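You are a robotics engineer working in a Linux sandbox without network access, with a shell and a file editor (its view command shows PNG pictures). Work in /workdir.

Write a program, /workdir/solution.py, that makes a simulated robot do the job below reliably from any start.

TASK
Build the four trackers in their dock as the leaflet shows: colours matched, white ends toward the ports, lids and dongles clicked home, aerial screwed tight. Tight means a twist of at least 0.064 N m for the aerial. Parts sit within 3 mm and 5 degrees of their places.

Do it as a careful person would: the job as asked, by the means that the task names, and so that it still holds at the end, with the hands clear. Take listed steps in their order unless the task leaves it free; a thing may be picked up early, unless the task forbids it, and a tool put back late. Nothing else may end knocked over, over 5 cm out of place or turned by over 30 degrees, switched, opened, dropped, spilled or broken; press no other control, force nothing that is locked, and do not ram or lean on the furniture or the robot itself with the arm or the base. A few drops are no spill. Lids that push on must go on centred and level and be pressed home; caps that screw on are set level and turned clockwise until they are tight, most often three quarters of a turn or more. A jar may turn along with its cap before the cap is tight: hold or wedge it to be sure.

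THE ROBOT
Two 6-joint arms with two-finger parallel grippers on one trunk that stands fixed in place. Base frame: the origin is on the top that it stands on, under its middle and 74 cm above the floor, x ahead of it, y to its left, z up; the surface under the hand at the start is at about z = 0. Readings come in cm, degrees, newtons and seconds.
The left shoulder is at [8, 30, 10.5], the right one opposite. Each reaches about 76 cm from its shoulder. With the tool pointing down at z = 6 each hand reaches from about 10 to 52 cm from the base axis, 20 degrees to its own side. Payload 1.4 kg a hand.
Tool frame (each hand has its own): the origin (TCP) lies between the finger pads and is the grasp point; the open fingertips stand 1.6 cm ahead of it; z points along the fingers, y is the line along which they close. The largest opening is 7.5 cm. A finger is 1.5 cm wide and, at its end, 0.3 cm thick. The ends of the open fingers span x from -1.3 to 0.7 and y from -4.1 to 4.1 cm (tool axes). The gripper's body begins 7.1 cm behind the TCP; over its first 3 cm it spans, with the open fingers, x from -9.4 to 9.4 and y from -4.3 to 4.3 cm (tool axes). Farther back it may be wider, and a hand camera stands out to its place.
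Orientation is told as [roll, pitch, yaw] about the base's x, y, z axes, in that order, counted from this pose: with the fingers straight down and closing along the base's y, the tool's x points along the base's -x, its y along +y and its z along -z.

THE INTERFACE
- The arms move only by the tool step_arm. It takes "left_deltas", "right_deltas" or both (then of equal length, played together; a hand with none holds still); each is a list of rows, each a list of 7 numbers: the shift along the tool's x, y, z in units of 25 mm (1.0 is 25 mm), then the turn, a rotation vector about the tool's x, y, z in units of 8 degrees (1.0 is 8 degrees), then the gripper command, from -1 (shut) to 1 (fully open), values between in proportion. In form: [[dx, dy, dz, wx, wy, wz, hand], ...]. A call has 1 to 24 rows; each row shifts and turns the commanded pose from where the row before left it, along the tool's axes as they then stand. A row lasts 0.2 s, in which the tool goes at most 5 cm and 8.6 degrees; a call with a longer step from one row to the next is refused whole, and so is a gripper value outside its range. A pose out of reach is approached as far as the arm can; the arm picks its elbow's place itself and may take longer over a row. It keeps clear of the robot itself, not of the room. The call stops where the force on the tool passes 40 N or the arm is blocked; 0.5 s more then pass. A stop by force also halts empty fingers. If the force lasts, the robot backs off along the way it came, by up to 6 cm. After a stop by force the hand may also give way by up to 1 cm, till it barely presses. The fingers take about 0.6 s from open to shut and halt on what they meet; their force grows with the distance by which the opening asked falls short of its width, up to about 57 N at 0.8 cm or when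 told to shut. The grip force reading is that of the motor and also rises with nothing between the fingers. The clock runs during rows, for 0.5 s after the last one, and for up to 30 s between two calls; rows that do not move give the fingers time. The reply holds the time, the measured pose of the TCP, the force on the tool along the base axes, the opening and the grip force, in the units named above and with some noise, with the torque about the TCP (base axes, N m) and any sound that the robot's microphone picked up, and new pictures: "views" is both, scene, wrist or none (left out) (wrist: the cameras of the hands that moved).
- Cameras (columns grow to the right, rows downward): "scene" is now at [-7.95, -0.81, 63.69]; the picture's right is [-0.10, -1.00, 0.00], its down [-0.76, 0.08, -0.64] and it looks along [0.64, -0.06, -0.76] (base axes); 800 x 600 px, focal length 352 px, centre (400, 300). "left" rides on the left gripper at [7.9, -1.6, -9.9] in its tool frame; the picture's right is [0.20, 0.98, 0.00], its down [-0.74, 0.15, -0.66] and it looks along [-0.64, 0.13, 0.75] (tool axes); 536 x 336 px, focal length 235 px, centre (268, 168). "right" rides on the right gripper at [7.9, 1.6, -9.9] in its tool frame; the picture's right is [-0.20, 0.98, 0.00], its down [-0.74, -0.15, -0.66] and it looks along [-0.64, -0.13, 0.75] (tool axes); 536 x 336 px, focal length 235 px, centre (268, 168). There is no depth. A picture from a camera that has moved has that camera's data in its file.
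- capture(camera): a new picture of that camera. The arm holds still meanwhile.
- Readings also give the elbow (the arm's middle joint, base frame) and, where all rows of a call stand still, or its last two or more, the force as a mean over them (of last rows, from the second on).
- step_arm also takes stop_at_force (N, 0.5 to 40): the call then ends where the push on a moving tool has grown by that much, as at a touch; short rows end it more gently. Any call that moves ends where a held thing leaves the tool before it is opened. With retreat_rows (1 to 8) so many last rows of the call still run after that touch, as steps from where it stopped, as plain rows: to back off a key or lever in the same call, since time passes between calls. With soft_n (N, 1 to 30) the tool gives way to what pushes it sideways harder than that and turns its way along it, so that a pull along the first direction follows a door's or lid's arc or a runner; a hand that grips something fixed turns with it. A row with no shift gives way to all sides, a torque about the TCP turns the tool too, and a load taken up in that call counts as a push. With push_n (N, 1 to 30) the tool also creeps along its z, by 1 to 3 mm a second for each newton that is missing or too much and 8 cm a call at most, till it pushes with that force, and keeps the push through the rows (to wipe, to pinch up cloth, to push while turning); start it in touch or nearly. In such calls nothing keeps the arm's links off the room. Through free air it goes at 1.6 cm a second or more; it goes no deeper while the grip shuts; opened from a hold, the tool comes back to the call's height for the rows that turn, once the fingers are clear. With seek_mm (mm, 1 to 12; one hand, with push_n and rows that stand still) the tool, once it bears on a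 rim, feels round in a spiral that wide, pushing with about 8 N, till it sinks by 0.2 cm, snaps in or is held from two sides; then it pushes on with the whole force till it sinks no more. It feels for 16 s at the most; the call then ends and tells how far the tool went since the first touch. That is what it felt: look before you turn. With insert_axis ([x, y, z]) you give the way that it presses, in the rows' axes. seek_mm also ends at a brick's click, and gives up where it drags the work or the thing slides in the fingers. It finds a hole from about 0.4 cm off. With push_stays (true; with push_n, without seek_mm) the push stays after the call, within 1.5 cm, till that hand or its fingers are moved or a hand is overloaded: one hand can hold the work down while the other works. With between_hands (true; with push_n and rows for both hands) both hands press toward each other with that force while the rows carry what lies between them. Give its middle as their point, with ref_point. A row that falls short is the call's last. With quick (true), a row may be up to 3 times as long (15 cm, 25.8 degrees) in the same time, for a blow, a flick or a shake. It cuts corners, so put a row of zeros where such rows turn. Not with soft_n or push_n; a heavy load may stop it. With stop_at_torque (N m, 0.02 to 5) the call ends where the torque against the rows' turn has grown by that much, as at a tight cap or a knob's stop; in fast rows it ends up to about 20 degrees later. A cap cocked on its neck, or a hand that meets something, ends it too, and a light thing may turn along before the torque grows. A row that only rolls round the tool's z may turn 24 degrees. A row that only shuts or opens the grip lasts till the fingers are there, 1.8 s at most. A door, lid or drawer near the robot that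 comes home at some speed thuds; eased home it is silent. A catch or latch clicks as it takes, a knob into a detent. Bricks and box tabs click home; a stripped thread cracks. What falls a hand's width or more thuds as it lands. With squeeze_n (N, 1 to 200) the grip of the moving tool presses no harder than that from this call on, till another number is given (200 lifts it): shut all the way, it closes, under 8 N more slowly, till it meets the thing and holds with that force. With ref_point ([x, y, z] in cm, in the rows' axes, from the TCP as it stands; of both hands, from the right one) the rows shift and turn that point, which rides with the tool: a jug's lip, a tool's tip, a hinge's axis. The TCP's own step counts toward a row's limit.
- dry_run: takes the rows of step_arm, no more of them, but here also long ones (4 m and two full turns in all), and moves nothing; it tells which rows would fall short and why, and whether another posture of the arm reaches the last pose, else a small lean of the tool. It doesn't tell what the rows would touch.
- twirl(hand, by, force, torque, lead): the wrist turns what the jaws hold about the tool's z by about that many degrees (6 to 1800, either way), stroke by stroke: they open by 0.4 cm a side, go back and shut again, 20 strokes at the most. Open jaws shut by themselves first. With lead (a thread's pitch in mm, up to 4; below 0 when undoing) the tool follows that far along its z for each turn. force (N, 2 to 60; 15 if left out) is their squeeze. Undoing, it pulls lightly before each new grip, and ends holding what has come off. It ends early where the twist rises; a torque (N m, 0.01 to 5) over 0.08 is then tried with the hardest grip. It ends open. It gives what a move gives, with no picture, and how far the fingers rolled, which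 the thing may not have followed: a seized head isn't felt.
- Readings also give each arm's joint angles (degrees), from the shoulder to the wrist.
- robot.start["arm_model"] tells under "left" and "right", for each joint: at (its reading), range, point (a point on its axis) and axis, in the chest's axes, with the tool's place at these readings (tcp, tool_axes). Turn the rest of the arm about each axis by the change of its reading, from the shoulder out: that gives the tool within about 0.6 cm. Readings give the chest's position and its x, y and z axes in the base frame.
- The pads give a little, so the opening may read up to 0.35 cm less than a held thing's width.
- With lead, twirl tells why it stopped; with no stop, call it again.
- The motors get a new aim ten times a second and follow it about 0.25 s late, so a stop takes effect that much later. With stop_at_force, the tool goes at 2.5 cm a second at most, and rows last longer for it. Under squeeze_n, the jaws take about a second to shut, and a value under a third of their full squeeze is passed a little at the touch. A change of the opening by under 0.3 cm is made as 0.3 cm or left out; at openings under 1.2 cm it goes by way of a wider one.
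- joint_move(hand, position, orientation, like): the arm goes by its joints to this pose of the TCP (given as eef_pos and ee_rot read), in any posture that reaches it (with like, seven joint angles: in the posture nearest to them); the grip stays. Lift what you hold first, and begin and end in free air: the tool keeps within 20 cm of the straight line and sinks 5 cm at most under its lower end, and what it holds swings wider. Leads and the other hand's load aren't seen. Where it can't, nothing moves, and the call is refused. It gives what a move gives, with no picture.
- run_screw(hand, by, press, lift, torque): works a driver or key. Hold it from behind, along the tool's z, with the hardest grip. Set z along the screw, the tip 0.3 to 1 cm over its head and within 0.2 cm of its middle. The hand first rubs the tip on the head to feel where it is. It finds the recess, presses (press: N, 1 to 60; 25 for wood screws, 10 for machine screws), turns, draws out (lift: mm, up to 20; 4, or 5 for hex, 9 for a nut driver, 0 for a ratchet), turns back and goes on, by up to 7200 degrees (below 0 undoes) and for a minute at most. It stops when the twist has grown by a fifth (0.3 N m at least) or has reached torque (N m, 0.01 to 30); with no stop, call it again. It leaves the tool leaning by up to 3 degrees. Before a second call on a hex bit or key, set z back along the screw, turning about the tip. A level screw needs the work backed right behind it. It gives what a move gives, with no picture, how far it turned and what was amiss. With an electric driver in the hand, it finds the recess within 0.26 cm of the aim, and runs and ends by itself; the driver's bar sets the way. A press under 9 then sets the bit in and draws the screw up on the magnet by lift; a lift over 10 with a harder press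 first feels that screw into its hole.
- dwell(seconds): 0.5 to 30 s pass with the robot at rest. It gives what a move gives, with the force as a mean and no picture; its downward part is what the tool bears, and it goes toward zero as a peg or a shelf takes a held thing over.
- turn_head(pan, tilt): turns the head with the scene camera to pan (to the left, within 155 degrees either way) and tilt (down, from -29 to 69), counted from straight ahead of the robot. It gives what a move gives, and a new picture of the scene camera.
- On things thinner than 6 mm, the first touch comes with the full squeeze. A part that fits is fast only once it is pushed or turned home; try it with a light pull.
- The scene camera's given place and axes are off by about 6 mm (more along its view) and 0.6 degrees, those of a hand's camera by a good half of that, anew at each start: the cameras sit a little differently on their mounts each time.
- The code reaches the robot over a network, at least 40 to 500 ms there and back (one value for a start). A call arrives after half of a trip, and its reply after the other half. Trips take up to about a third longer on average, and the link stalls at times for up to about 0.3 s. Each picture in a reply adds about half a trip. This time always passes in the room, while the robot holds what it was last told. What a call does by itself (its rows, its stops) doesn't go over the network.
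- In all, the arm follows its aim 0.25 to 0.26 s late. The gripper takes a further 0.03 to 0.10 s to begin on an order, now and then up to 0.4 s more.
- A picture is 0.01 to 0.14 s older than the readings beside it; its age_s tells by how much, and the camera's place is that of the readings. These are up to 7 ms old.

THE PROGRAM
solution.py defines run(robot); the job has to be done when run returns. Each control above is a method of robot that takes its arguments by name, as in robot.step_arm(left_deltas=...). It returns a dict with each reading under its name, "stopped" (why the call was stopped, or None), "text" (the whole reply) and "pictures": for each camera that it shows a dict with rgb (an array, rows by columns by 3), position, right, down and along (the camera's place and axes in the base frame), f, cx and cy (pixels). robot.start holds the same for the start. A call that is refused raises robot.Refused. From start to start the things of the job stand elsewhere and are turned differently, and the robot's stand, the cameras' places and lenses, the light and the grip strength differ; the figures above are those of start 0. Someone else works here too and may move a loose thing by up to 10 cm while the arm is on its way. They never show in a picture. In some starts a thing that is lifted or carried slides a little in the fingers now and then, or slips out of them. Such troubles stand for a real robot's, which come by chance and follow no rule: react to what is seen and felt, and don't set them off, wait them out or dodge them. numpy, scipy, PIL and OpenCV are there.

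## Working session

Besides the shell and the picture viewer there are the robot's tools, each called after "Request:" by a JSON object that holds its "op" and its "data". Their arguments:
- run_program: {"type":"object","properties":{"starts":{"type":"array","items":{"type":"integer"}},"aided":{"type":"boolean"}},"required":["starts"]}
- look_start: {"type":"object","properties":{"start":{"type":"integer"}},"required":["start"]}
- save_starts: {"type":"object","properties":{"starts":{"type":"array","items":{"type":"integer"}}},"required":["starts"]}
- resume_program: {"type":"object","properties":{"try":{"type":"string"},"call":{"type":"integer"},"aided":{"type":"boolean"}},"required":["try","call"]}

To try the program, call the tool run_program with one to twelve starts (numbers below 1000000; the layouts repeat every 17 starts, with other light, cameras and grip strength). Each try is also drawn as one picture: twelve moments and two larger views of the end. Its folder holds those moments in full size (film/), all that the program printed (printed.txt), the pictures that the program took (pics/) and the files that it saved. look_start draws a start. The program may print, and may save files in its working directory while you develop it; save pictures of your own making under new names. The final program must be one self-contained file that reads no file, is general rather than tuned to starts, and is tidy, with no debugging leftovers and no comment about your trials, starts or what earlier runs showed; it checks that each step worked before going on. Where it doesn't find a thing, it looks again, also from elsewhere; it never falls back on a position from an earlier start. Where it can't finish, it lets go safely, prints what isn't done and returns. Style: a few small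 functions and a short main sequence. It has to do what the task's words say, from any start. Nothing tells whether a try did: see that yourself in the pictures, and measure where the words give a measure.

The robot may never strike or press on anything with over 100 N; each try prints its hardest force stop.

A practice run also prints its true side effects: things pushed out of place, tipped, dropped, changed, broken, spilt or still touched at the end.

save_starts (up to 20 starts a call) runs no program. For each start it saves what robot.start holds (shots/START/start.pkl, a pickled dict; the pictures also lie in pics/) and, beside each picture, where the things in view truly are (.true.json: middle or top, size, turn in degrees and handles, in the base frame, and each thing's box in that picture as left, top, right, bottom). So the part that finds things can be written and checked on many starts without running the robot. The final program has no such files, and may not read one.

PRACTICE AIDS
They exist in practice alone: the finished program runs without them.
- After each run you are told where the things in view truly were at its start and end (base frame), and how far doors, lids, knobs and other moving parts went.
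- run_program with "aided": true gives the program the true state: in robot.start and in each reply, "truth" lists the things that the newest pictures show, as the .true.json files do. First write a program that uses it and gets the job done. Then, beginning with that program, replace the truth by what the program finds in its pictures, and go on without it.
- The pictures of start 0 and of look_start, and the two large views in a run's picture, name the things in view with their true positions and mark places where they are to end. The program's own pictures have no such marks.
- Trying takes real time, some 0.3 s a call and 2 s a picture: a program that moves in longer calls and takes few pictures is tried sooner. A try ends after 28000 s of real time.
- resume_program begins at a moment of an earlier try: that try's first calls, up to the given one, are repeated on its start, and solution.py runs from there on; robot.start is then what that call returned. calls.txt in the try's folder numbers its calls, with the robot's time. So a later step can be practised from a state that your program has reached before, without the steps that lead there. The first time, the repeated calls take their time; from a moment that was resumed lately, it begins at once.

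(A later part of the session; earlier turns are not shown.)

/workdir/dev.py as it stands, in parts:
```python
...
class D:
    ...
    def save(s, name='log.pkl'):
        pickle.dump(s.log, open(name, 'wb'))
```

```bash
cd /workdir; ls runs/003_start1 runs/003_start1/pics | head -70; cut -c1-220 runs/003_start1/printed.txt; head -5 runs/003_start1/calls.txt | cut -c1-200
```

```text
runs/003_start1:
calls.txt
film
film.png
log.pkl
pics
printed.txt
solution.py

runs/003_start1/pics:
000_left.json
000_left.png
000_right.json
000_right.png
000_scene.json
000_scene.png
039_right.json
039_right.png
041_right.json
041_right.png
042_right.json
042_right.png
043_right.json
043_right.png
044_right.json
044_right.png
046_right.json
046_right.png
047_right.json
047_right.png
048_right.json
048_right.png
050_right.json
050_right.png
051_right.json
051_right.png
052_left.json
052_left.png
054_left.json
054_left.png
055_left.json
055_left.png
056_left.json
056_left.png
058_scene.json
058_scene.png
/workdir/runs/003_start1 2
dict_keys(['stopped', 'text', 'time', 'left_eef_pos', 'left_ee_rot', 'left_force', 'left_moment', 'left_width', 'left_grip_force', 'left_joint angles', 'left_elbow', 'right_eef_pos', 'right_ee_rot', 'right_force', 'right
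[{'name': 'charging dock', 'centre': [22.2, -8.9, 1.8], 'size': [29.0, 13.0, 3.5], 'yaw': 170.0, 'tilt': 0, 'foot_top_z': [0.0, 3.5]}, {'name': 'red tracker shell', 'centre': [54.4, 41.6, 1.0], 'size': [4.4, 6.0, 1.9], '
zero t 1.0 [39.75, -29.62, 12.07] [0.3, 1.6, -0.1] F [0.5, 1.1, 0.4] w 7.5 0.0 None ["right joints allow a turn about the tool's z of: [120.0, -120.0]"]
zero t 2.1 [39.75, -29.62, 12.07] [0.3, 1.6, -0.1] F [0.8, 0.2, 0.6] w 7.5 0.1 None ["right joints allow a turn about the tool's z of: [120.0, -120.0]"]
zero t 3.2 [39.75, -29.62, 12.07] [0.3, 1.6, -0.1] F [-0.6, -0.2, 0.0] w 7.5 0.0 None ["right joints allow a turn about the tool's z of: [120.0, -120.0]"]
+1mm x t 4.0 [39.74, -29.61, 12.07] [0.3, 1.6, -0.1] F [0.0, -0.3, 0.2] w 7.5 0.1 None ["right joints allow a turn about the tool's z of: [120.0, -120.0]"]
+1mm x t 4.9 [39.84, -29.55, 12.13] [0.3, 1.5, 0.0] F [-0.2, -0.1, -0.5] w 7.5 0.0 None ["right joints allow a turn about the tool's z of: [120.0, -120.0]"]
+1mm x t 5.8 [39.92, -29.57, 12.15] [0.3, 1.4, 0.0] F [-1.2, 0.6, -0.1] w 7.5 0.0 None ["right joints allow a turn about the tool's z of: [120.0, -120.0]"]
+1mm x t 6.6 [40.06, -29.61, 12.17] [0.3, 1.3, -0.1] F [-2.5, -0.2, 0.0] w 7.5 0.1 None ["right joints allow a turn about the tool's z of: [120.0, -120.0]"]
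+1mm x t 7.5 [40.2, -29.59, 12.2] [0.3, 1.3, -0.1] F [-1.2, -0.3, -0.3] w 7.5 0.0 None ["right joints allow a turn about the tool's z of: [120.0, -120.0]"]
+1mm x t 8.4 [40.28, -29.61, 12.21] [0.3, 1.3, -0.1] F [-0.5, -0.3, -0.8] w 7.5 0.1 None ["right joints allow a turn about the tool's z of: [120.0, -120.0]"]
+1mm y t 9.3 [40.29, -29.53, 12.2] [0.3, 1.2, 0.0] F [-0.5, 0.2, -0.8] w 7.5 0.2 None ["right joints allow a turn about the tool's z of: [120.0, -120.0]"]
+1mm y t 10.1 [40.36, -29.46, 12.24] [0.3, 1.3, 0.0] F [-1.2, 0.6, 0.0] w 7.5 0.0 None ["right joints allow a turn about the tool's z of: [120.0, -120.0]"]
+1mm y t 11.0 [40.36, -29.48, 12.24] [0.3, 1.3, 0.0] F [-1.1, 0.6, -1.0] w 7.5 0.2 None ["right joints allow a turn about the tool's z of: [120.0, -120.0]"]
+1mm y t 11.9 [40.38, -29.42, 12.24] [0.3, 1.2, -0.1] F [-0.3, 0.4, -0.1] w 7.5 0.1 None ["right joints allow a turn about the tool's z of: [120.0, -120.0]"]
+1mm y t 12.7 [40.37, -29.28, 12.22] [0.3, 1.2, -0.1] F [0.6, 0.1, -0.3] w 7.5 0.1 None ["right joints allow a turn about the tool's z of: [120.0, -120.0]"]
+1mm y t 13.6 [40.32, -29.15, 12.23] [0.3, 1.3, -0.1] F [-0.9, 0.2, -0.2] w 7.5 0.1 None ["right joints allow a turn about the tool's z of: [120.0, -120.0]"]
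-1mm y t 14.5 [40.34, -29.16, 12.25] [0.3, 1.3, -0.1] F [-1.2, -0.2, -0.2] w 7.5 0.0 None ["right joints allow a turn about the tool's z of: [120.0, -120.0]"]
-1mm y t 15.3 [40.36, -29.2, 12.25] [0.3, 1.3, -0.2] F [-0.7, 0.5, -0.1] w 7.5 0.0 None ["right joints allow a turn about the tool's z of: [120.0, -120.0]"]
-1mm y t 16.2 [40.37, -29.28, 12.27] [0.3, 1.3, -0.3] F [-1.0, -0.5, -0.2] w 7.5 0.1 None ["right joints allow a turn about the tool's z of: [120.0, -120.0]"]
-1mm y t 17.1 [40.38, -29.34, 12.28] [0.3, 1.2, -0.2] F [-1.9, -0.9, -0.2] w 7.5 0.0 None ["right joints allow a turn about the tool's z of: [120.0, -120.0]"]
-1mm y t 18.0 [40.42, -29.47, 12.25] [0.3, 1.2, -0.2] F [0.2, 0.4, -0.4] w 7.5 0.1 None ["right joints allow a turn about the tool's z of: [120.0, -120.0]"]
-1mm y t 18.8 [40.43, -29.52, 12.25] [0.3, 1.2, -0.2] F [0.0, -0.5, 0.1] w 7.5 0.1 None ["right joints allow a turn about the tool's z of: [120.0, -120.0]"]
+1mm z t 19.7 [40.38, -29.49, 12.27] [0.3, 1.3, -0.2] F [0.0, -0.3, 0.1] w 7.5 0.0 None ["right joints allow a turn about the tool's z of: [120.0, -120.0]"]
+1mm z t 20.6 [40.37, -29.6, 12.29] [0.3, 1.3, -0.2] F [-0.3, 0.0, 0.2] w 7.5 0.0 None ["right joints allow a turn about the tool's z of: [120.0, -120.0]"]
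+1mm z t 21.4 [40.31, -29.58, 12.29] [0.3, 1.5, -0.2] F [-1.3, 0.5, -0.7] w 7.5 0.0 None ["right joints allow a turn about the tool's z of: [120.0, -120.0]"]
+1mm z t 22.3 [40.23, -29.57, 12.33] [0.3, 1.6, -0.2] F [-1.7, 0.1, -0.5] w 7.5 0.1 None ["right joints allow a turn about the tool's z of: [120.0, -120.0]"]
+1mm z t 23.2 [40.23, -29.57, 12.47] [0.3, 1.6, -0.2] F [-0.6, -0.1, -1.1] w 7.5 0.1 None ["right joints allow a turn about the tool's z of: [120.0, -120.0]"]
+1mm z t 24.0 [40.25, -29.58, 12.54] [0.3, 1.6, -0.2] F [-1.1, 0.3, -0.9] w 7.5 0.1 None ["right joints allow a turn about the tool's z of: [120.0, -120.0]"]
-1mm z t 24.9 [40.26, -29.58, 12.54] [0.3, 1.5, -0.2] F [-0.2, 0.9, 0.1] w 7.5 0.2 None ["right joints allow a turn about the tool's z of: [120.0, -120.0]"]
-1mm z t 26.0 [40.28, -29.59, 12.54] [0.3, 1.5, -0.2] F [-0.8, 0.7, -1.0] w 7.5 0.1 None ["right joints allow a turn about the tool's z of: [120.0, -120.0]"]
-1mm z t 26.9 [40.29, -29.59, 12.54] [0.3, 1.5, -0.2] F [0.4, 0.3, -0.4] w 7.5 0.1 None ["right joints allow a turn about the tool's z of: [120.0, -120.0]"]
-1mm z t 27.7 [40.31, -29.59, 12.52] [0.3, 1.4, -0.2] F [-1.4, 0.6, 0.4] w 7.5 0.2 None ["right joints allow a turn about the tool's z of: [120.0, -120.0]"]
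-1mm z t 28.6 [40.35, -29.59, 12.52] [0.3, 1.3, -0.2] F [-0.9, -0.3, 1.6] w 7.5 0.0 None ["right joints allow a turn about the tool's z of: [120.0, -120.0]"]
-1mm z t 29.5 [40.39, -29.61, 12.3] [0.3, 1.3, -0.2] F [0.9, 0.4, 0.6] w 7.5 0.0 None ["right joints allow a turn about the tool's z of: [120.0, -120.0]"]
real 7.744072198867798
(22, -12, 12) t 33.3 [21.98, -11.91, 11.92] [0.5, 0.0, 89.5] F [0.2, -1.1, 0.0] w 7.5 0.1 None ["right joints allow a turn about the tool's z of: [160.0, -80.0]"]
(22, -9, 7) t 34.8 [22.0, -9.13, 7.14] [-0.4, -0.5, 90.7] F [0.1, -0.7, 0.2] w 7.5 0.1 None ["right joints allow a turn about the tool's z of: [160.0, -80.0]"]
(29, -9, 7) t 36.3 [28.72, -8.89, 6.98] [0.0, 0.2, 90.0] F [-1.1, -0.8, -1.0] w 7.5 0.0 None ["right joints allow a turn about the tool's z of: [170.0, -70.0]"]
(22, -14, 7) t 38.1 [22.26, -14.15, 6.78] [0.5, 0.7, 90.1] F [1.2, 0.9, 0.0] w 7.5 0.0 None ["right joints allow a turn about the tool's z of: [170.0, -80.0]"]
(26, -10, 7) t 42.0 [25.73, -10.02, 7.06] [0.4, -0.4, 0.5] F [-0.9, -0.8, -0.5] w 7.5 0.2 None ["right joints allow a turn about the tool's z of: [80.0, -170.0]"]
(33, -10, 7) t 43.6 [33.24, -9.97, 7.16] [0.2, -0.4, -0.4] F [-2.0, 0.4, 0.3] w 7.5 0.1 None ["right joints allow a turn about the tool's z of: [80.0, -160.0]"]
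(22, -30, 6) t 46.7 [22.2, -29.95, 6.09] [-0.5, 0.2, -0.4] F [0.6, 0.8, 0.5] w 7.5 0.1 None ["right joints allow a turn about the tool's z of: [120.0, -120.0]"]
(44, -15, 5) t 50.3 [43.64, -15.12, 5.09] [0.3, -0.1, 0.2] F [-1.4, -0.8, -0.6] w 7.5 0.1 None ["right joints allow a turn about the tool's z of: [100.0, -140.0]"]
(44, -23, 4) t 51.9 [44.05, -22.73, 3.37] [-0.2, 1.0, 0.1] F [1.5, 0.4, 0.0] w 7.5 0.0 None ["right joints allow a turn about the tool's z of: [110.0, -130.0]"]
(38, -38, 12) t 54.6 [37.69, -38.18, 11.72] [0.0, 0.5, 0.0] F [0.1, 0.3, -1.1] w 7.5 0.0 None ["right joints allow a turn about the tool's z of: [130.0, -110.0]"]
real 8.792712211608887
time: 54.6
left_eef_pos: [39.68, 29.59, 11.56]
left_ee_rot: [-0.3, 0.8, 0.1]
left_force: [0.9, -0.1, -0.3]
left_moment: [0.04, -0.01, -0.02]
left_width: 7.5
left_grip_force: 0.0
left_joint angles: [0.5, 25.2, 0.0, 76.0, 79.6, 89.7, 0.6]
left_elbow: [19.18, 29.9, 34.42]
right_eef_pos: [37.69, -38.18, 11.72]
right_ee_rot: [0.0, 0.5, 0.0]
right_force: [0.1, 0.3, -1.1]
right_moment: [-0.03, 0.01, 0.0]
right_width: 7.5
right_grip_force: 0.0
right_joint angles: [-12.8, 22.3, 0.0, 79.7, 78.5, 90.1, -12.8]
right_elbow: [17.69, -32.68, 34.9]
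right joints allow a turn about the tool's z of: [130.0, -110.0]
chest position: [-0.01, -0.0, 10.48]
chest axes: [[1.0, 0.0, 0.0], [0.0, 1.0, 0.0], [0.0, 0.0, 1.0]]
head pan, tilt: [-2.5, 59.6]
dict_keys(['stopped', 'text', 'time', 'left_eef_pos', 'left_ee_rot', 'left_force', 'left_moment', 'left_width', 'left_grip_force', 'left_joint angles', 'left_elbow', 'right_eef_pos', 'right_ee_rot', 'right_force', 'right
[{'name': 'charging dock', 'centre': [22.2, -8.9, 1.8], 'size': [29.0, 13.0, 3.5], 'yaw': 170.0, 'tilt': 0, 'foot_top_z': [0.0, 3.5]}, {'name': 'red tracker shell', 'centre': [54.4, 41.6, 1.0], 'size': [4.4, 6.0, 1.9], '
(34, 27, 4) t 56.4 [34.15, 26.93, 3.84] [0.0, 0.7, -0.1] F [0.4, 0.0, 0.1] w 7.5 0.1 None ["left joints allow a turn about the tool's z of: [130.0, -110.0]"]
(20, 27, 4) t 58.7 [20.1, 27.13, 4.09] [0.0, -0.7, 0.0] F [2.1, 0.6, 0.5] w 7.5 0.0 None ["left joints allow a turn about the tool's z of: [0.0, -90.0]"]
(20, 27, 4) t 59.6 [19.91, 27.15, 4.05] [-0.1, -0.7, -1.8] F [-0.3, -0.5, -0.4] w 7.5 0.1 None ["left hand out of reach, approached as far as the arm can: row 1 (row 1: the arm would meet the robot's body; short by 0.1 c
(26, 12, 4) t 62.2 [25.68, 12.05, 3.95] [0.0, -0.1, -50.3] F [-0.1, 1.2, -0.6] w 7.5 0.0 None ["left joints allow a turn about the tool's z of: [110.0, -130.0]"]
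{'stopped': None, 'text': 'left hand would fall short: row 1 (row 1: joint 4 at its end (1 is at the shoulder); short by 6.4 cm and 0.0 degrees; no clear posture reaches the last pose from here; it does with the tool tur
1 1.0 s step_arm
2 2.1 s step_arm
3 3.2 s step_arm
4 4.0 s step_arm
5 4.9 s step_arm
```

```bash
cd /workdir; cat > mont.py <<'EOF'
import sys, glob
from PIL import Image, ImageDraw
def mont(files, out, cols=3, scale=1.0, crop=None):
    ims=[Image.open(f).convert('RGB') for f in files]
    if crop: ims=[i.crop(crop) for i in ims]
    ims=[i.resize((int(i.width*scale),int(i.height*scale)),Image.BICUBIC) for i in ims]
    w=max(i.width for i in ims); h=max(i.height for i in ims)
    M=Image.new('RGB',(w*cols,h*((len(ims)+cols-1)//cols)))
    for k,(i,f) in enumerate(zip(ims,files)):
        ImageDraw.Draw(i).text((3,3),f.split('/')[-1][:-4],fill=(255,0,255))
        M.paste(i,((k%cols)*w,(k//cols)*h))
    M.save(out)
if __name__=='__main__':
    out,cols,scale=sys.argv[1],int(sys.argv[2]),float(sys.argv[3])
    crop=None; files=sys.argv[4:]
    if ',' in files[0]: crop=tuple(map(int,files[0].split(','))); files=files[1:]
    mont(files,out,cols,scale,crop)
EOF
python3 mont.py v/a.png 2 1.8 runs/003_start1/pics/0{39,41,42,43,44,46}_right.png
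python3 mont.py v/b.png 2 1.8 runs/003_start1/pics/0{47,48,50,51}_right.png runs/003_start1/pics/0{52,54}_left.png; grep -a "out of reach" runs/003_start1/printed.txt | cut -c1-600
```

```text
(20, 27, 4) t 59.6 [19.91, 27.15, 4.05] [-0.1, -0.7, -1.8] F [-0.3, -0.5, -0.4] w 7.5 0.1 None ["left hand out of reach, approached as far as the arm can: row 1 (row 1: the arm would meet the robot's body; short by 0.1 cm and 3.0 degrees)", "left joints allow a turn about the tool's z of: [0.0, -90.0]"]
```

View /workdir/v/a.png

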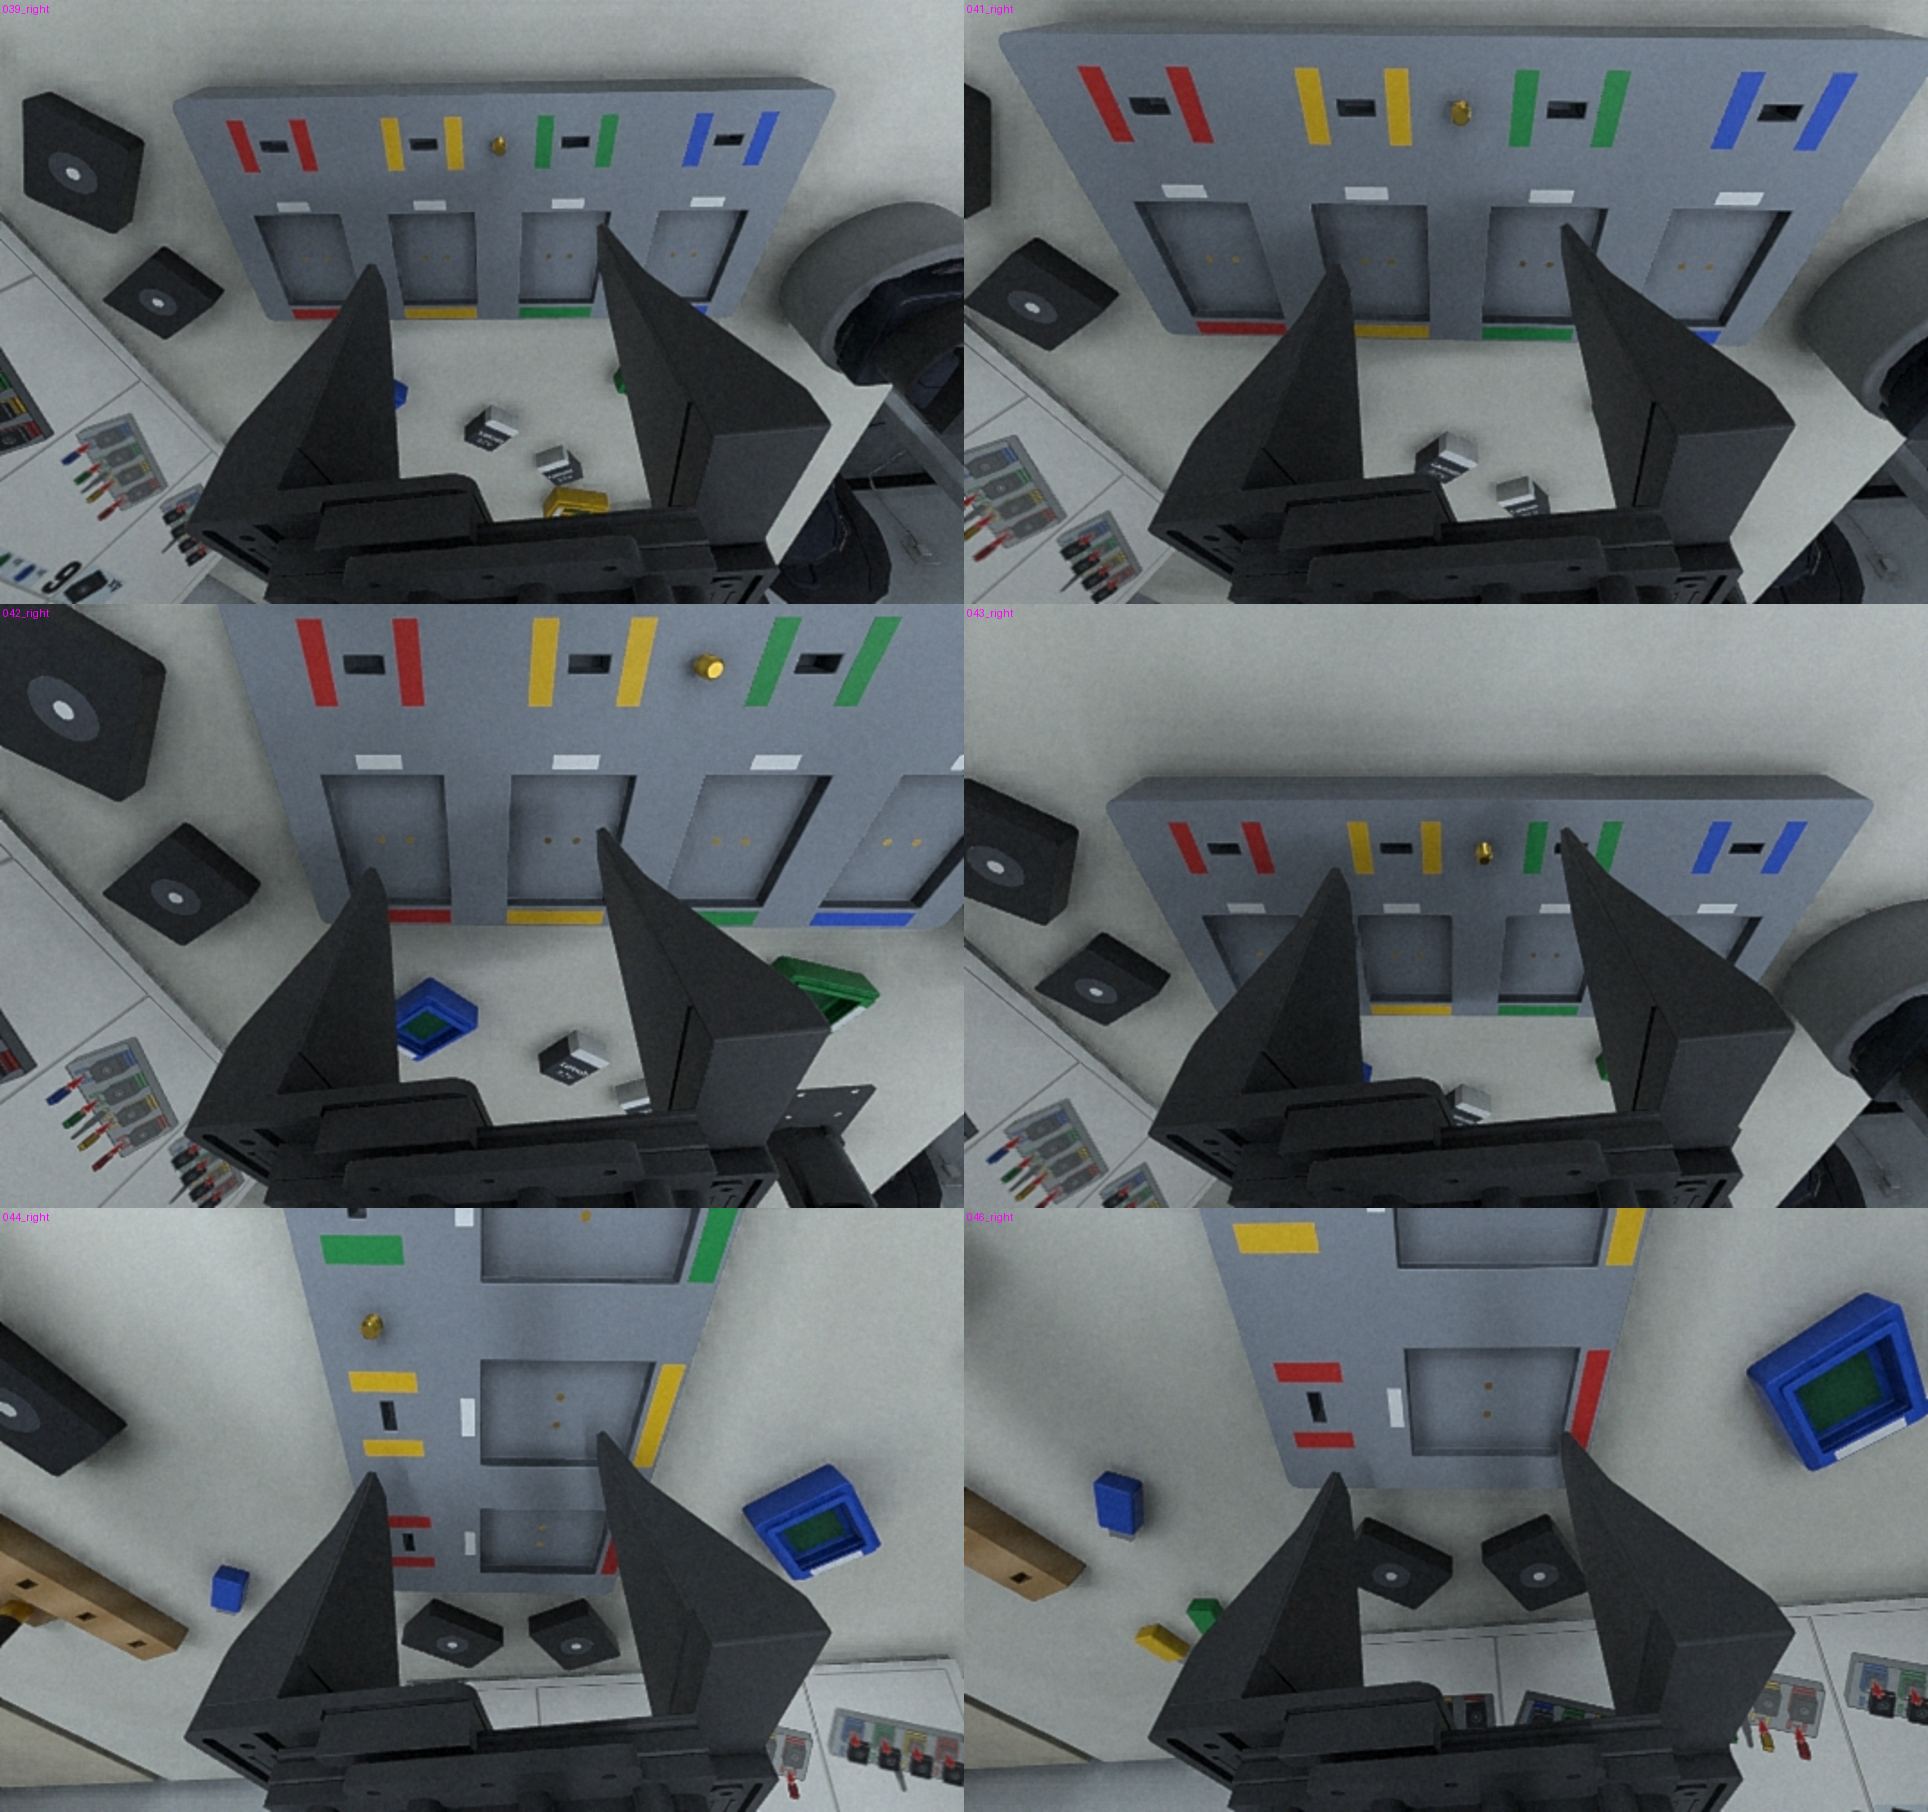

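View /workdir/v/b.png

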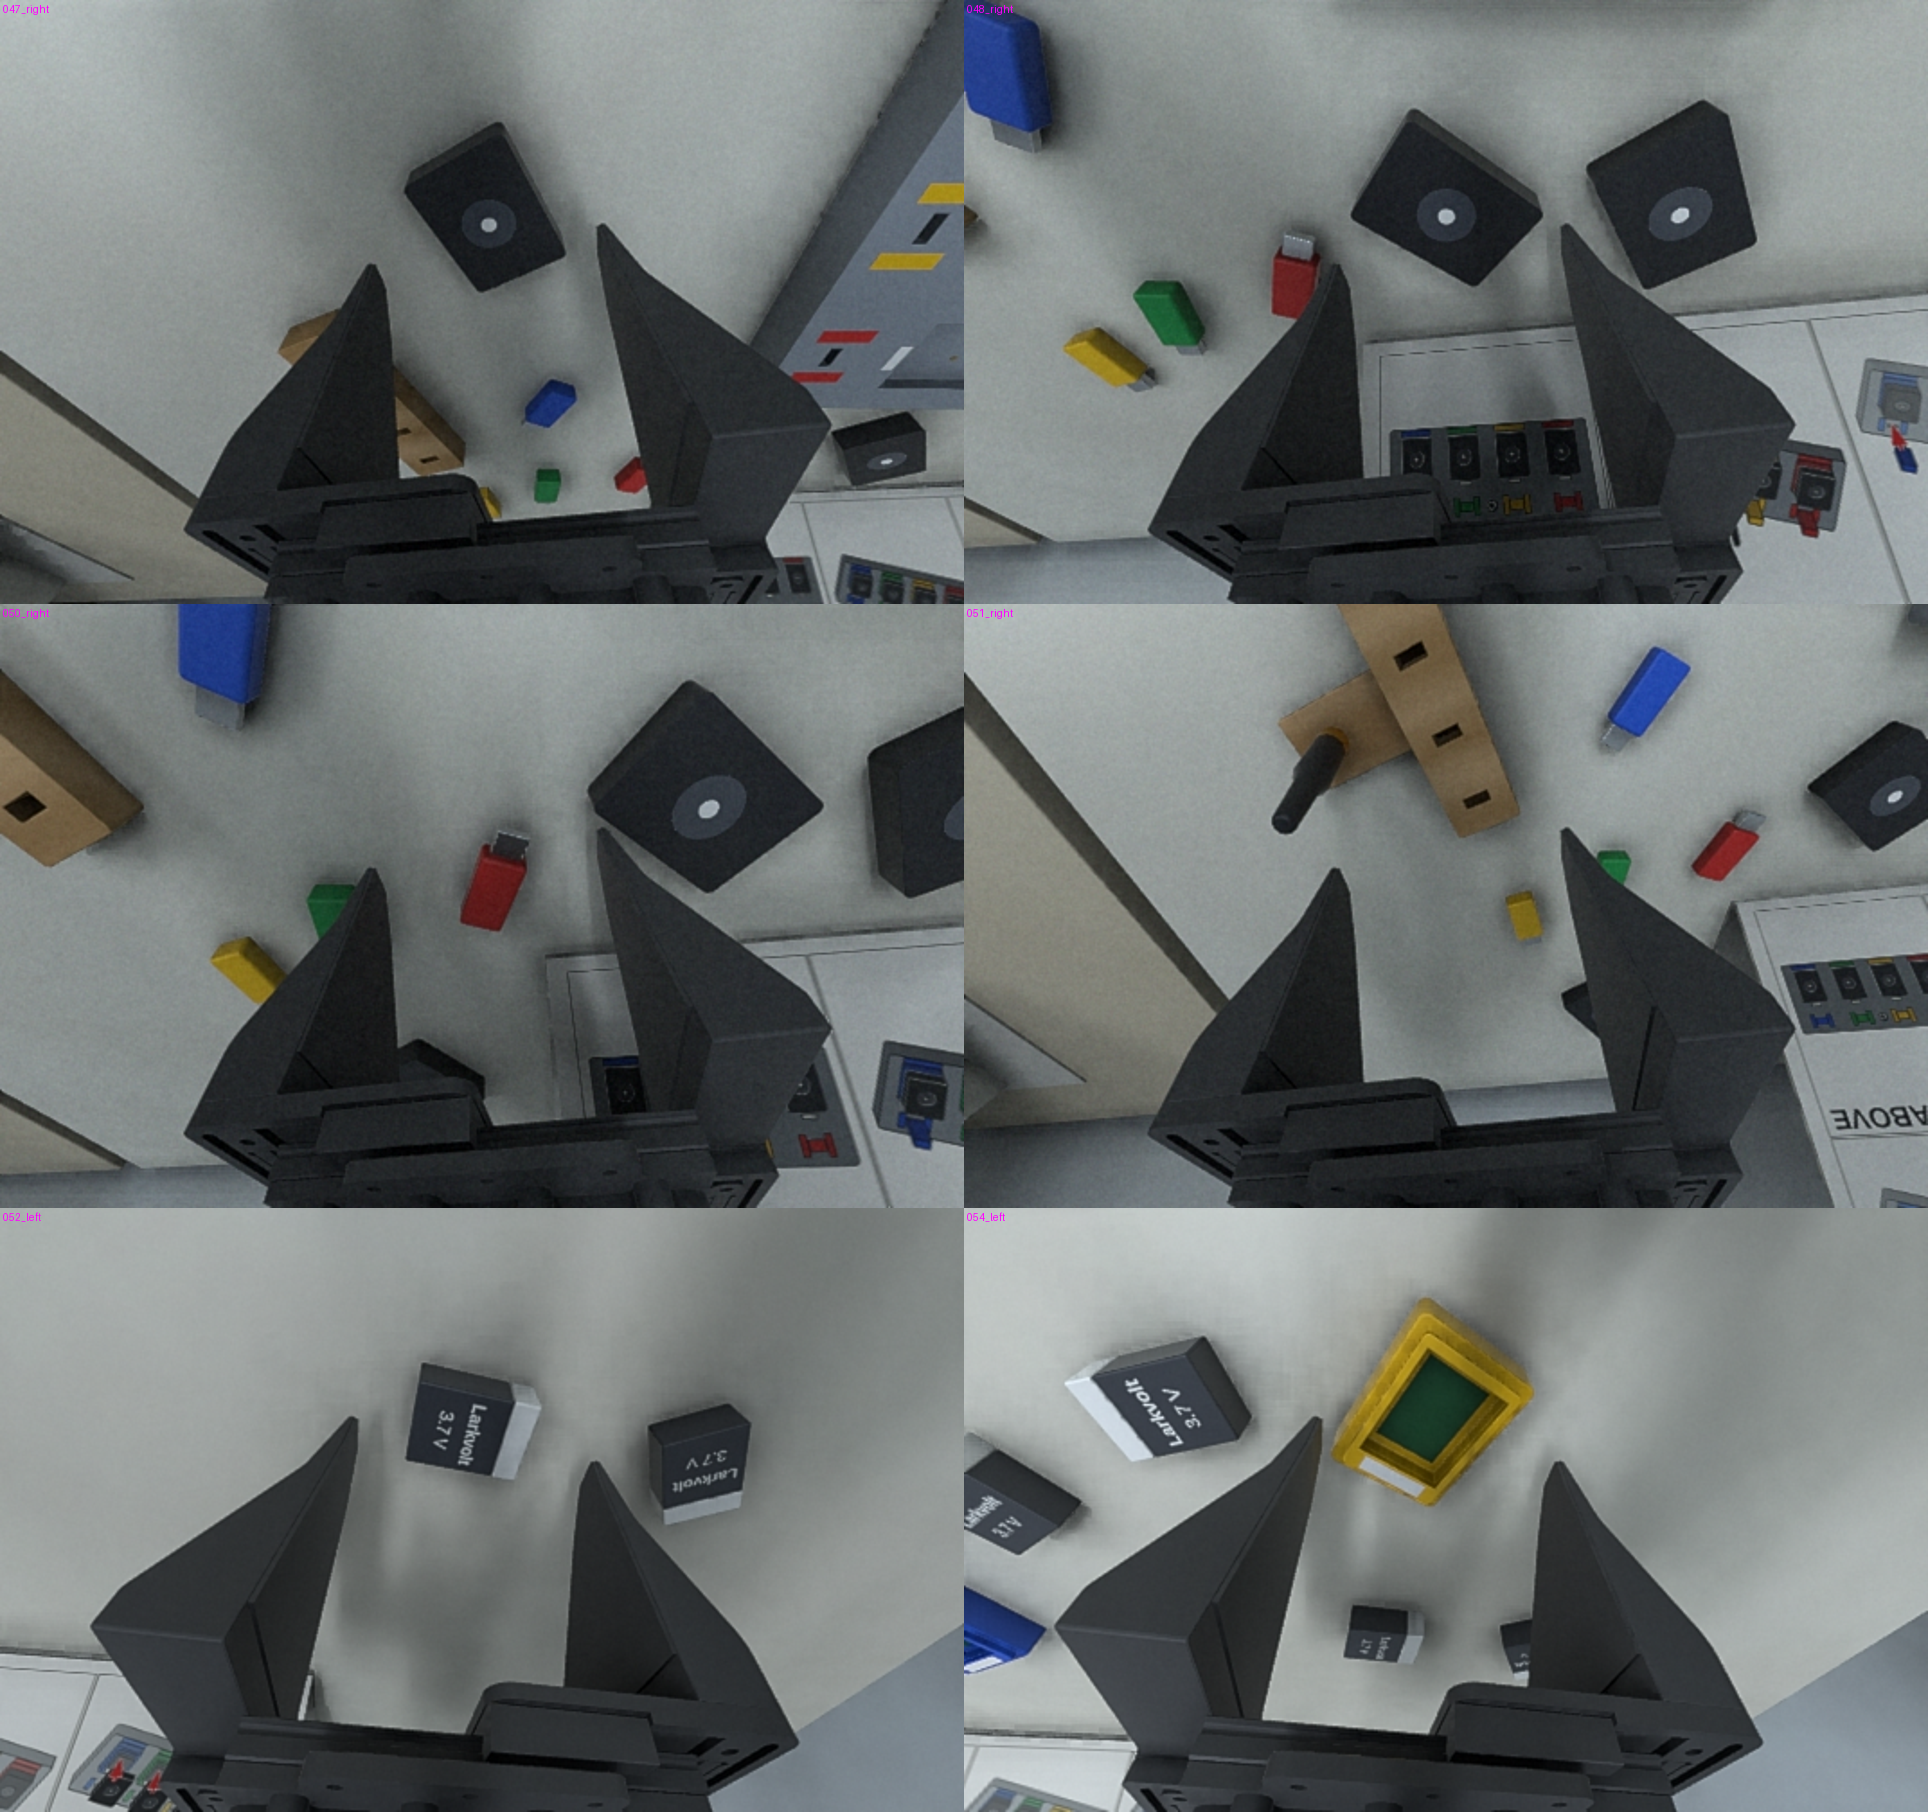

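```bash
cd /workdir; cat > t1.py <<'EOF'
import pickle, numpy as np, cv2
log=pickle.load(open('runs/003_start1/log.pkl','rb'))
pics=[r['pictures']['right'] for t,r in log[1:] if 'right' in r['pictures']]
im=pics[0]['rgb']
src=np.float32([[170,100],[840,88],[728,320],[270,320]])/1.8
S=50
dst=np.float32([[-14.5,6.5],[14.5,6.5],[14.5,-6.5],[-14.5,-6.5]])
dp=np.float32([[(x+16)*S,(8-y)*S] for x,y in dst])
H=cv2.getPerspectiveTransform(src,dp)
o=cv2.warpPerspective(im,H,(32*S,16*S),flags=cv2.INTER_CUBIC)
for x in range(-16,16): cv2.line(o,((x+16)*S,0),((x+16)*S,16*S),(255,255,255) if x%5 else (255,0,255),1)
for y in range(-8,8): cv2.line(o,(0,(8-y)*S),(32*S,(8-y)*S),(255,255,255) if y%5 else (255,0,255),1)
cv2.imwrite('v/a.png',o[...,::-1])
EOF
python3 t1.py
```

```text
(no output)
```

View /workdir/v/a.png

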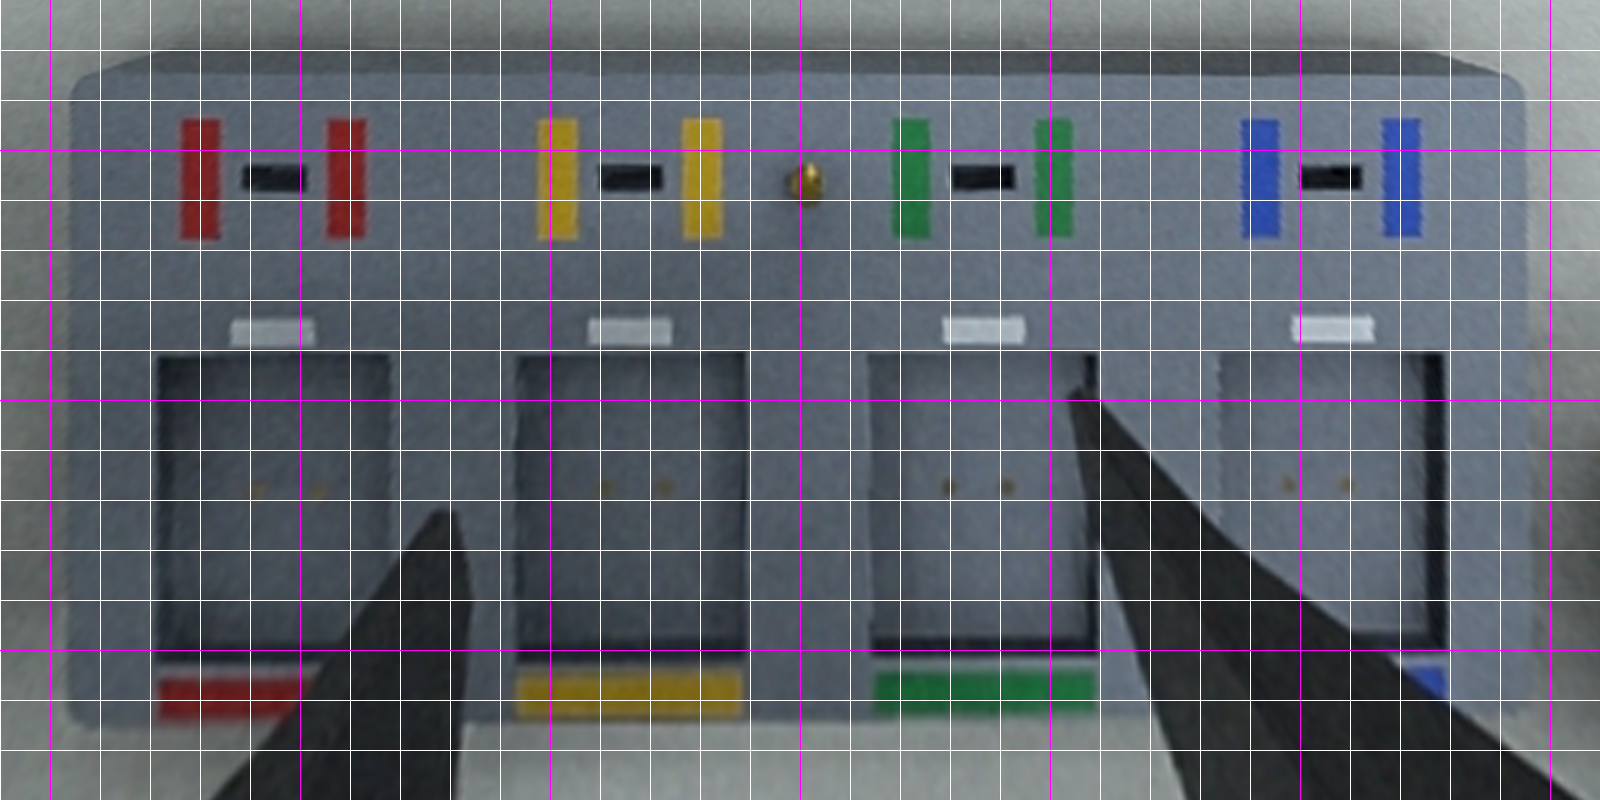

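```bash
cd /workdir; cat > vis.py <<'EOF'
import numpy as np, cv2, pickle
from scipy.spatial.transform import Rotation as Rot
from scipy.optimize import least_squares
np.set_printoptions(precision=3, suppress=True, linewidth=170)
def T_(R=np.eye(3), p=(0,0,0)):
    T=np.eye(4); T[:3,:3]=R; T[:3,3]=p; return T
def Rz(d): return Rot.from_euler('z',d,degrees=True).as_matrix()
def camT(p): 
    R=np.c_[p['right'],p['down'],p['along']]; u,_,v=np.linalg.svd(R)
    return T_(u@v,p['position'])
def ap(T,P): return np.asarray(P)@T[:3,:3].T+T[:3,3]
def proj(p,Pc): return Pc[...,:2]/Pc[...,2:]*p['f']+[p['cx']-.5,p['cy']-.5]
def ex(v): return T_(Rot.from_rotvec(v[3:]).as_matrix(),v[:3])
inv=np.linalg.inv
def samp(img,uv):
    return cv2.remap(img,uv[...,0].astype('f4'),uv[...,1].astype('f4'),cv2.INTER_CUBIC,borderMode=cv2.BORDER_REPLICATE)
def rect(cx,cy,hx,hy,z,n=5,m=0.12):
    P=[];D=[]
    for s in(-1,1):
        for t in np.linspace(-1,1,n):
            P.append([cx+s*hx,cy+t*(hy-m),z]);D.append([0,s,0])
            P.append([cx+t*(hx-m),cy+s*hy,z]);D.append([-s,0,0])
    return np.array(P,float),np.array(D,float)
def search(p,T,P,D,reach):
    img=p['rgb'].astype('f4')
    uv=proj(p,ap(T,P)); t=proj(p,ap(T,P+.01*D))-uv; t/=np.linalg.norm(t,axis=1)[:,None]; n=t[:,::-1]*[1,-1]
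    s=np.arange(-reach-1,reach+1.01,.25)
    pr=sum(samp(img,uv[:,None]+s[None,:,None]*n[:,None]+k*t[:,None]) for k in(-1,0,1))/3
    g=np.linalg.norm(pr[:,6:]-pr[:,:-6],axis=2); s=s[3:-3]
    i=np.clip(g.argmax(1),1,len(s)-2); k=np.arange(len(i))
    a,b,c=g[k,i-1],g[k,i],g[k,i+1]
    o=s[i]+.25*np.clip(.5*(a-c)/np.minimum(a-2*b+c,-1e-6),-1,1)
    h,w=img.shape[:2]
    ok=(b>14)&(uv[:,0]>4)&(uv[:,0]<w-4)&(uv[:,1]>4)&(uv[:,1]<h-4)&(abs(o)<reach-.3)
    return uv+o[:,None]*n,n,ok
def draw(p,pts,sc=3,box=None,cols=None):
    im=cv2.resize(p['rgb'],None,fx=sc,fy=sc,interpolation=cv2.INTER_CUBIC)
    for j,uv in enumerate(pts):
        for u,v in uv:
            if abs(u)<5000 and abs(v)<5000: cv2.circle(im,(int(round((u+.5)*sc-.5)),int(round((v+.5)*sc-.5))),1,[(255,0,255),(0,255,255),(255,255,0),(255,0,0)][j%4],-1)
    if box is not None: im=im[box[1]*sc:box[3]*sc,box[0]*sc:box[2]*sc]
    return im
def save(ims,name='v/a.png',cols=2):
    h=max(i.shape[0] for i in ims); w=max(i.shape[1] for i in ims)
    M=np.zeros((h*((len(ims)+cols-1)//cols),w*cols,3),'u1')
    for k,i in enumerate(ims): M[(k//cols)*h:(k//cols)*h+i.shape[0],(k%cols)*w:(k%cols)*w+i.shape[1]]=i
    cv2.imwrite(name,M[...,::-1])
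EOF
cat > t2.py <<'EOF'
from vis import *
log=pickle.load(open('runs/003_start1/log.pkl','rb'))
pics=[r['pictures']['right'] for t,r in log[1:] if 'right' in r['pictures']][:6]
names='yp a bw bl yw ww wl yb cw cl y0 hx hy px py ox oy k1 f cx cy'.split()
m0=np.array([4.4,1.45,.4,1.2,1.35,.8,.25,-5.9,2.2,.4,-2.15,2.25,3.05,.63,.26,14.5,6.5,0,1,0,0])
def model(m):
    yp,a,bw,bl,yw,ww,wl,yb,cw,cl,y0,hx,hy,px,py,ox,oy=m[:17]
    L=[]
    for x in(-10.5,-3.5,3.5,10.5):
        L+=[rect(x-a,yp,bw,bl,0),rect(x+a,yp,bw,bl,0),rect(x,yw,ww,wl,0),rect(x,yb,cw,cl,0),rect(x,y0,hx,hy,0,9),rect(x,yp,px,py,0)]
    L.append(rect(0,0,ox,oy,0,30,.8))
    return np.vstack([l[0] for l in L]),np.vstack([l[1] for l in L])
W=T_(Rz(170),[22.2,-8.9,2.8])
# hand-picked mark centres (1.8x px) for a first pose
pts=[{(-11.95,4.4):(243,146),(11.95,4.4):(762,138),(-3.5,-5.9):(440,312),(3.5,-5.9):(555,312),(-10.5,1.35):(293,207),(10.5,1.35):(707,202)},
{(-11.95,4.4):(141,105),(11.95,4.4):(862,112),(-10.5,-5.9):(280,328),(3.5,-5.9):(563,333),(-10.5,1.35):(220,191),(10.5,1.35):(775,198)},
{(-11.95,4.4):(316,58),(4.95,4.4):(868,58),(-3.5,-5.9):(555,313),(10.5,-5.9):(862,314),(-10.5,1.35):(378,158),(3.5,1.35):(776,158)},
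{(-11.95,4.4):(224,244),(11.95,4.4):(820,243),(-3.5,-5.9):(447,406),(3.5,-5.9):(574,406),(-10.5,1.35):(281,304),(10.5,1.35):(752,304)},
{(2.05,4.4):(362,41),(-2.05,4.4):(383,174),(-4.95,4.4):(394,240),(-3.5,1.35):(468,209),(-3.5,-5.9):(660,210),(-10.5,1.35):(470,335)},
{(-4.95,4.4):(312,30),(-9.05,4.4):(343,164),(-11.95,4.4):(360,232),(-10.5,1.35):(431,200),(-10.5,-5.9):(625,195)}]
Ts=[]
for p,d in zip(pics,pts):
    T0=inv(camT(p))@W
    P=np.array([[*k,0] for k in d]); U=np.array(list(d.values()))/1.8
    v=least_squares(lambda v:(proj(p,ap(T0@ex(v),P))-U).ravel(),np.zeros(6)).x
    Ts.append(T0@ex(v))
m=m0.copy()
def pj(p,T,P,m):
    Pc=ap(T,P); xy=Pc[:,:2]/Pc[:,2:]; xy=xy*(1+m[17]*(xy**2).sum(1)[:,None])
    return xy*p['f']*m[18]+[p['cx']-.5+m[19],p['cy']-.5+m[20]]
for free in (17,21):
  for reach in (3,2,1.5,1.5):
    P,D=model(m); obs=[search(p,T,P,D,reach) for p,T in zip(pics,Ts)]
    def res(x):
        mm=np.r_[x[:free],m[free:]]; P,D=model(mm); out=[]
        for k,(p,T,(q,n,ok)) in enumerate(zip(pics,Ts,obs)):
            out.append((((pj(p,T@ex(x[free+6*k:free+6+6*k]),P,mm)-q)*n).sum(1))[ok])
        return np.concatenate(out)
    r=least_squares(res,np.r_[m[:free],np.zeros(36)],loss='cauchy',f_scale=.25,max_nfev=15); m[:free]=r.x[:free]
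    Ts=[T@ex(r.x[free+6*k:free+6+6*k]) for k,T in enumerate(Ts)]
  print(dict(zip(names,m.round(3).tolist())),np.median(abs(r.fun)))
  for p,T in zip(pics,Ts):
    C=W@inv(T); C0=camT(p)
    print(C[:3,3]-C0[:3,3],np.degrees(Rot.from_matrix(C[:3,:3]@C0[:3,:3].T).as_rotvec()))
pickle.dump(Ts,open('Ts.pkl','wb'))
EOF
time python3 t2.py
```

```text
{'yp': 4.389, 'a': 1.426, 'bw': 0.377, 'bl': 1.201, 'yw': 1.328, 'ww': 0.813, 'wl': 0.259, 'yb': -5.982, 'cw': 2.203, 'cl': 0.469, 'y0': -2.189, 'hx': 2.269, 'hy': 3.067, 'px': 0.638, 'py': 0.262, 'ox': 14.468, 'oy': 6.476, 'k1': 0.0, 'f': 1.0, 'cx': 0.0, 'cy': 0.0} 0.14548880137356046
[ 0.435 -0.083  0.665] [-1.824 -0.634  1.091]
[ 0.511 -0.179  0.679] [-1.738 -0.792  1.146]
[ 0.435 -0.043  0.701] [-1.77  -0.507  1.41 ]
[ 0.477 -0.186  0.706] [-1.808 -0.589  1.183]
[-0.296 -0.193  0.312] [-1.387 -0.239  1.477]
[-0.386 -0.133  0.36 ] [-1.342 -0.352  1.399]
{'yp': 4.34, 'a': 1.414, 'bw': 0.376, 'bl': 1.184, 'yw': 1.301, 'ww': 0.781, 'wl': 0.259, 'yb': -5.802, 'cw': 2.211, 'cl': 0.616, 'y0': -2.182, 'hx': 2.256, 'hy': 3.006, 'px': 0.638, 'py': 0.255, 'ox': 14.405, 'oy': 6.421, 'k1': -0.003, 'f': 1.014, 'cx': 0.346, 'cy': 2.534} 0.16297943922311342
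[ 0.108 -1.723  0.347] [ 3.257 -1.577  1.039]
[ 0.313 -1.359  0.57 ] [ 3.074 -1.542  1.106]
[ 0.291 -0.656  0.815] [ 0.833 -1.018  1.372]
[ 0.341 -0.806  0.471] [ 1.863 -1.2    1.094]
[-0.54  -0.375  0.666] [-0.41  -1.041  1.576]
[-0.527 -0.174  0.715] [-0.874 -0.802  1.435]
real	0m7.750s
user	0m14.320s
sys	0m0.108s
```

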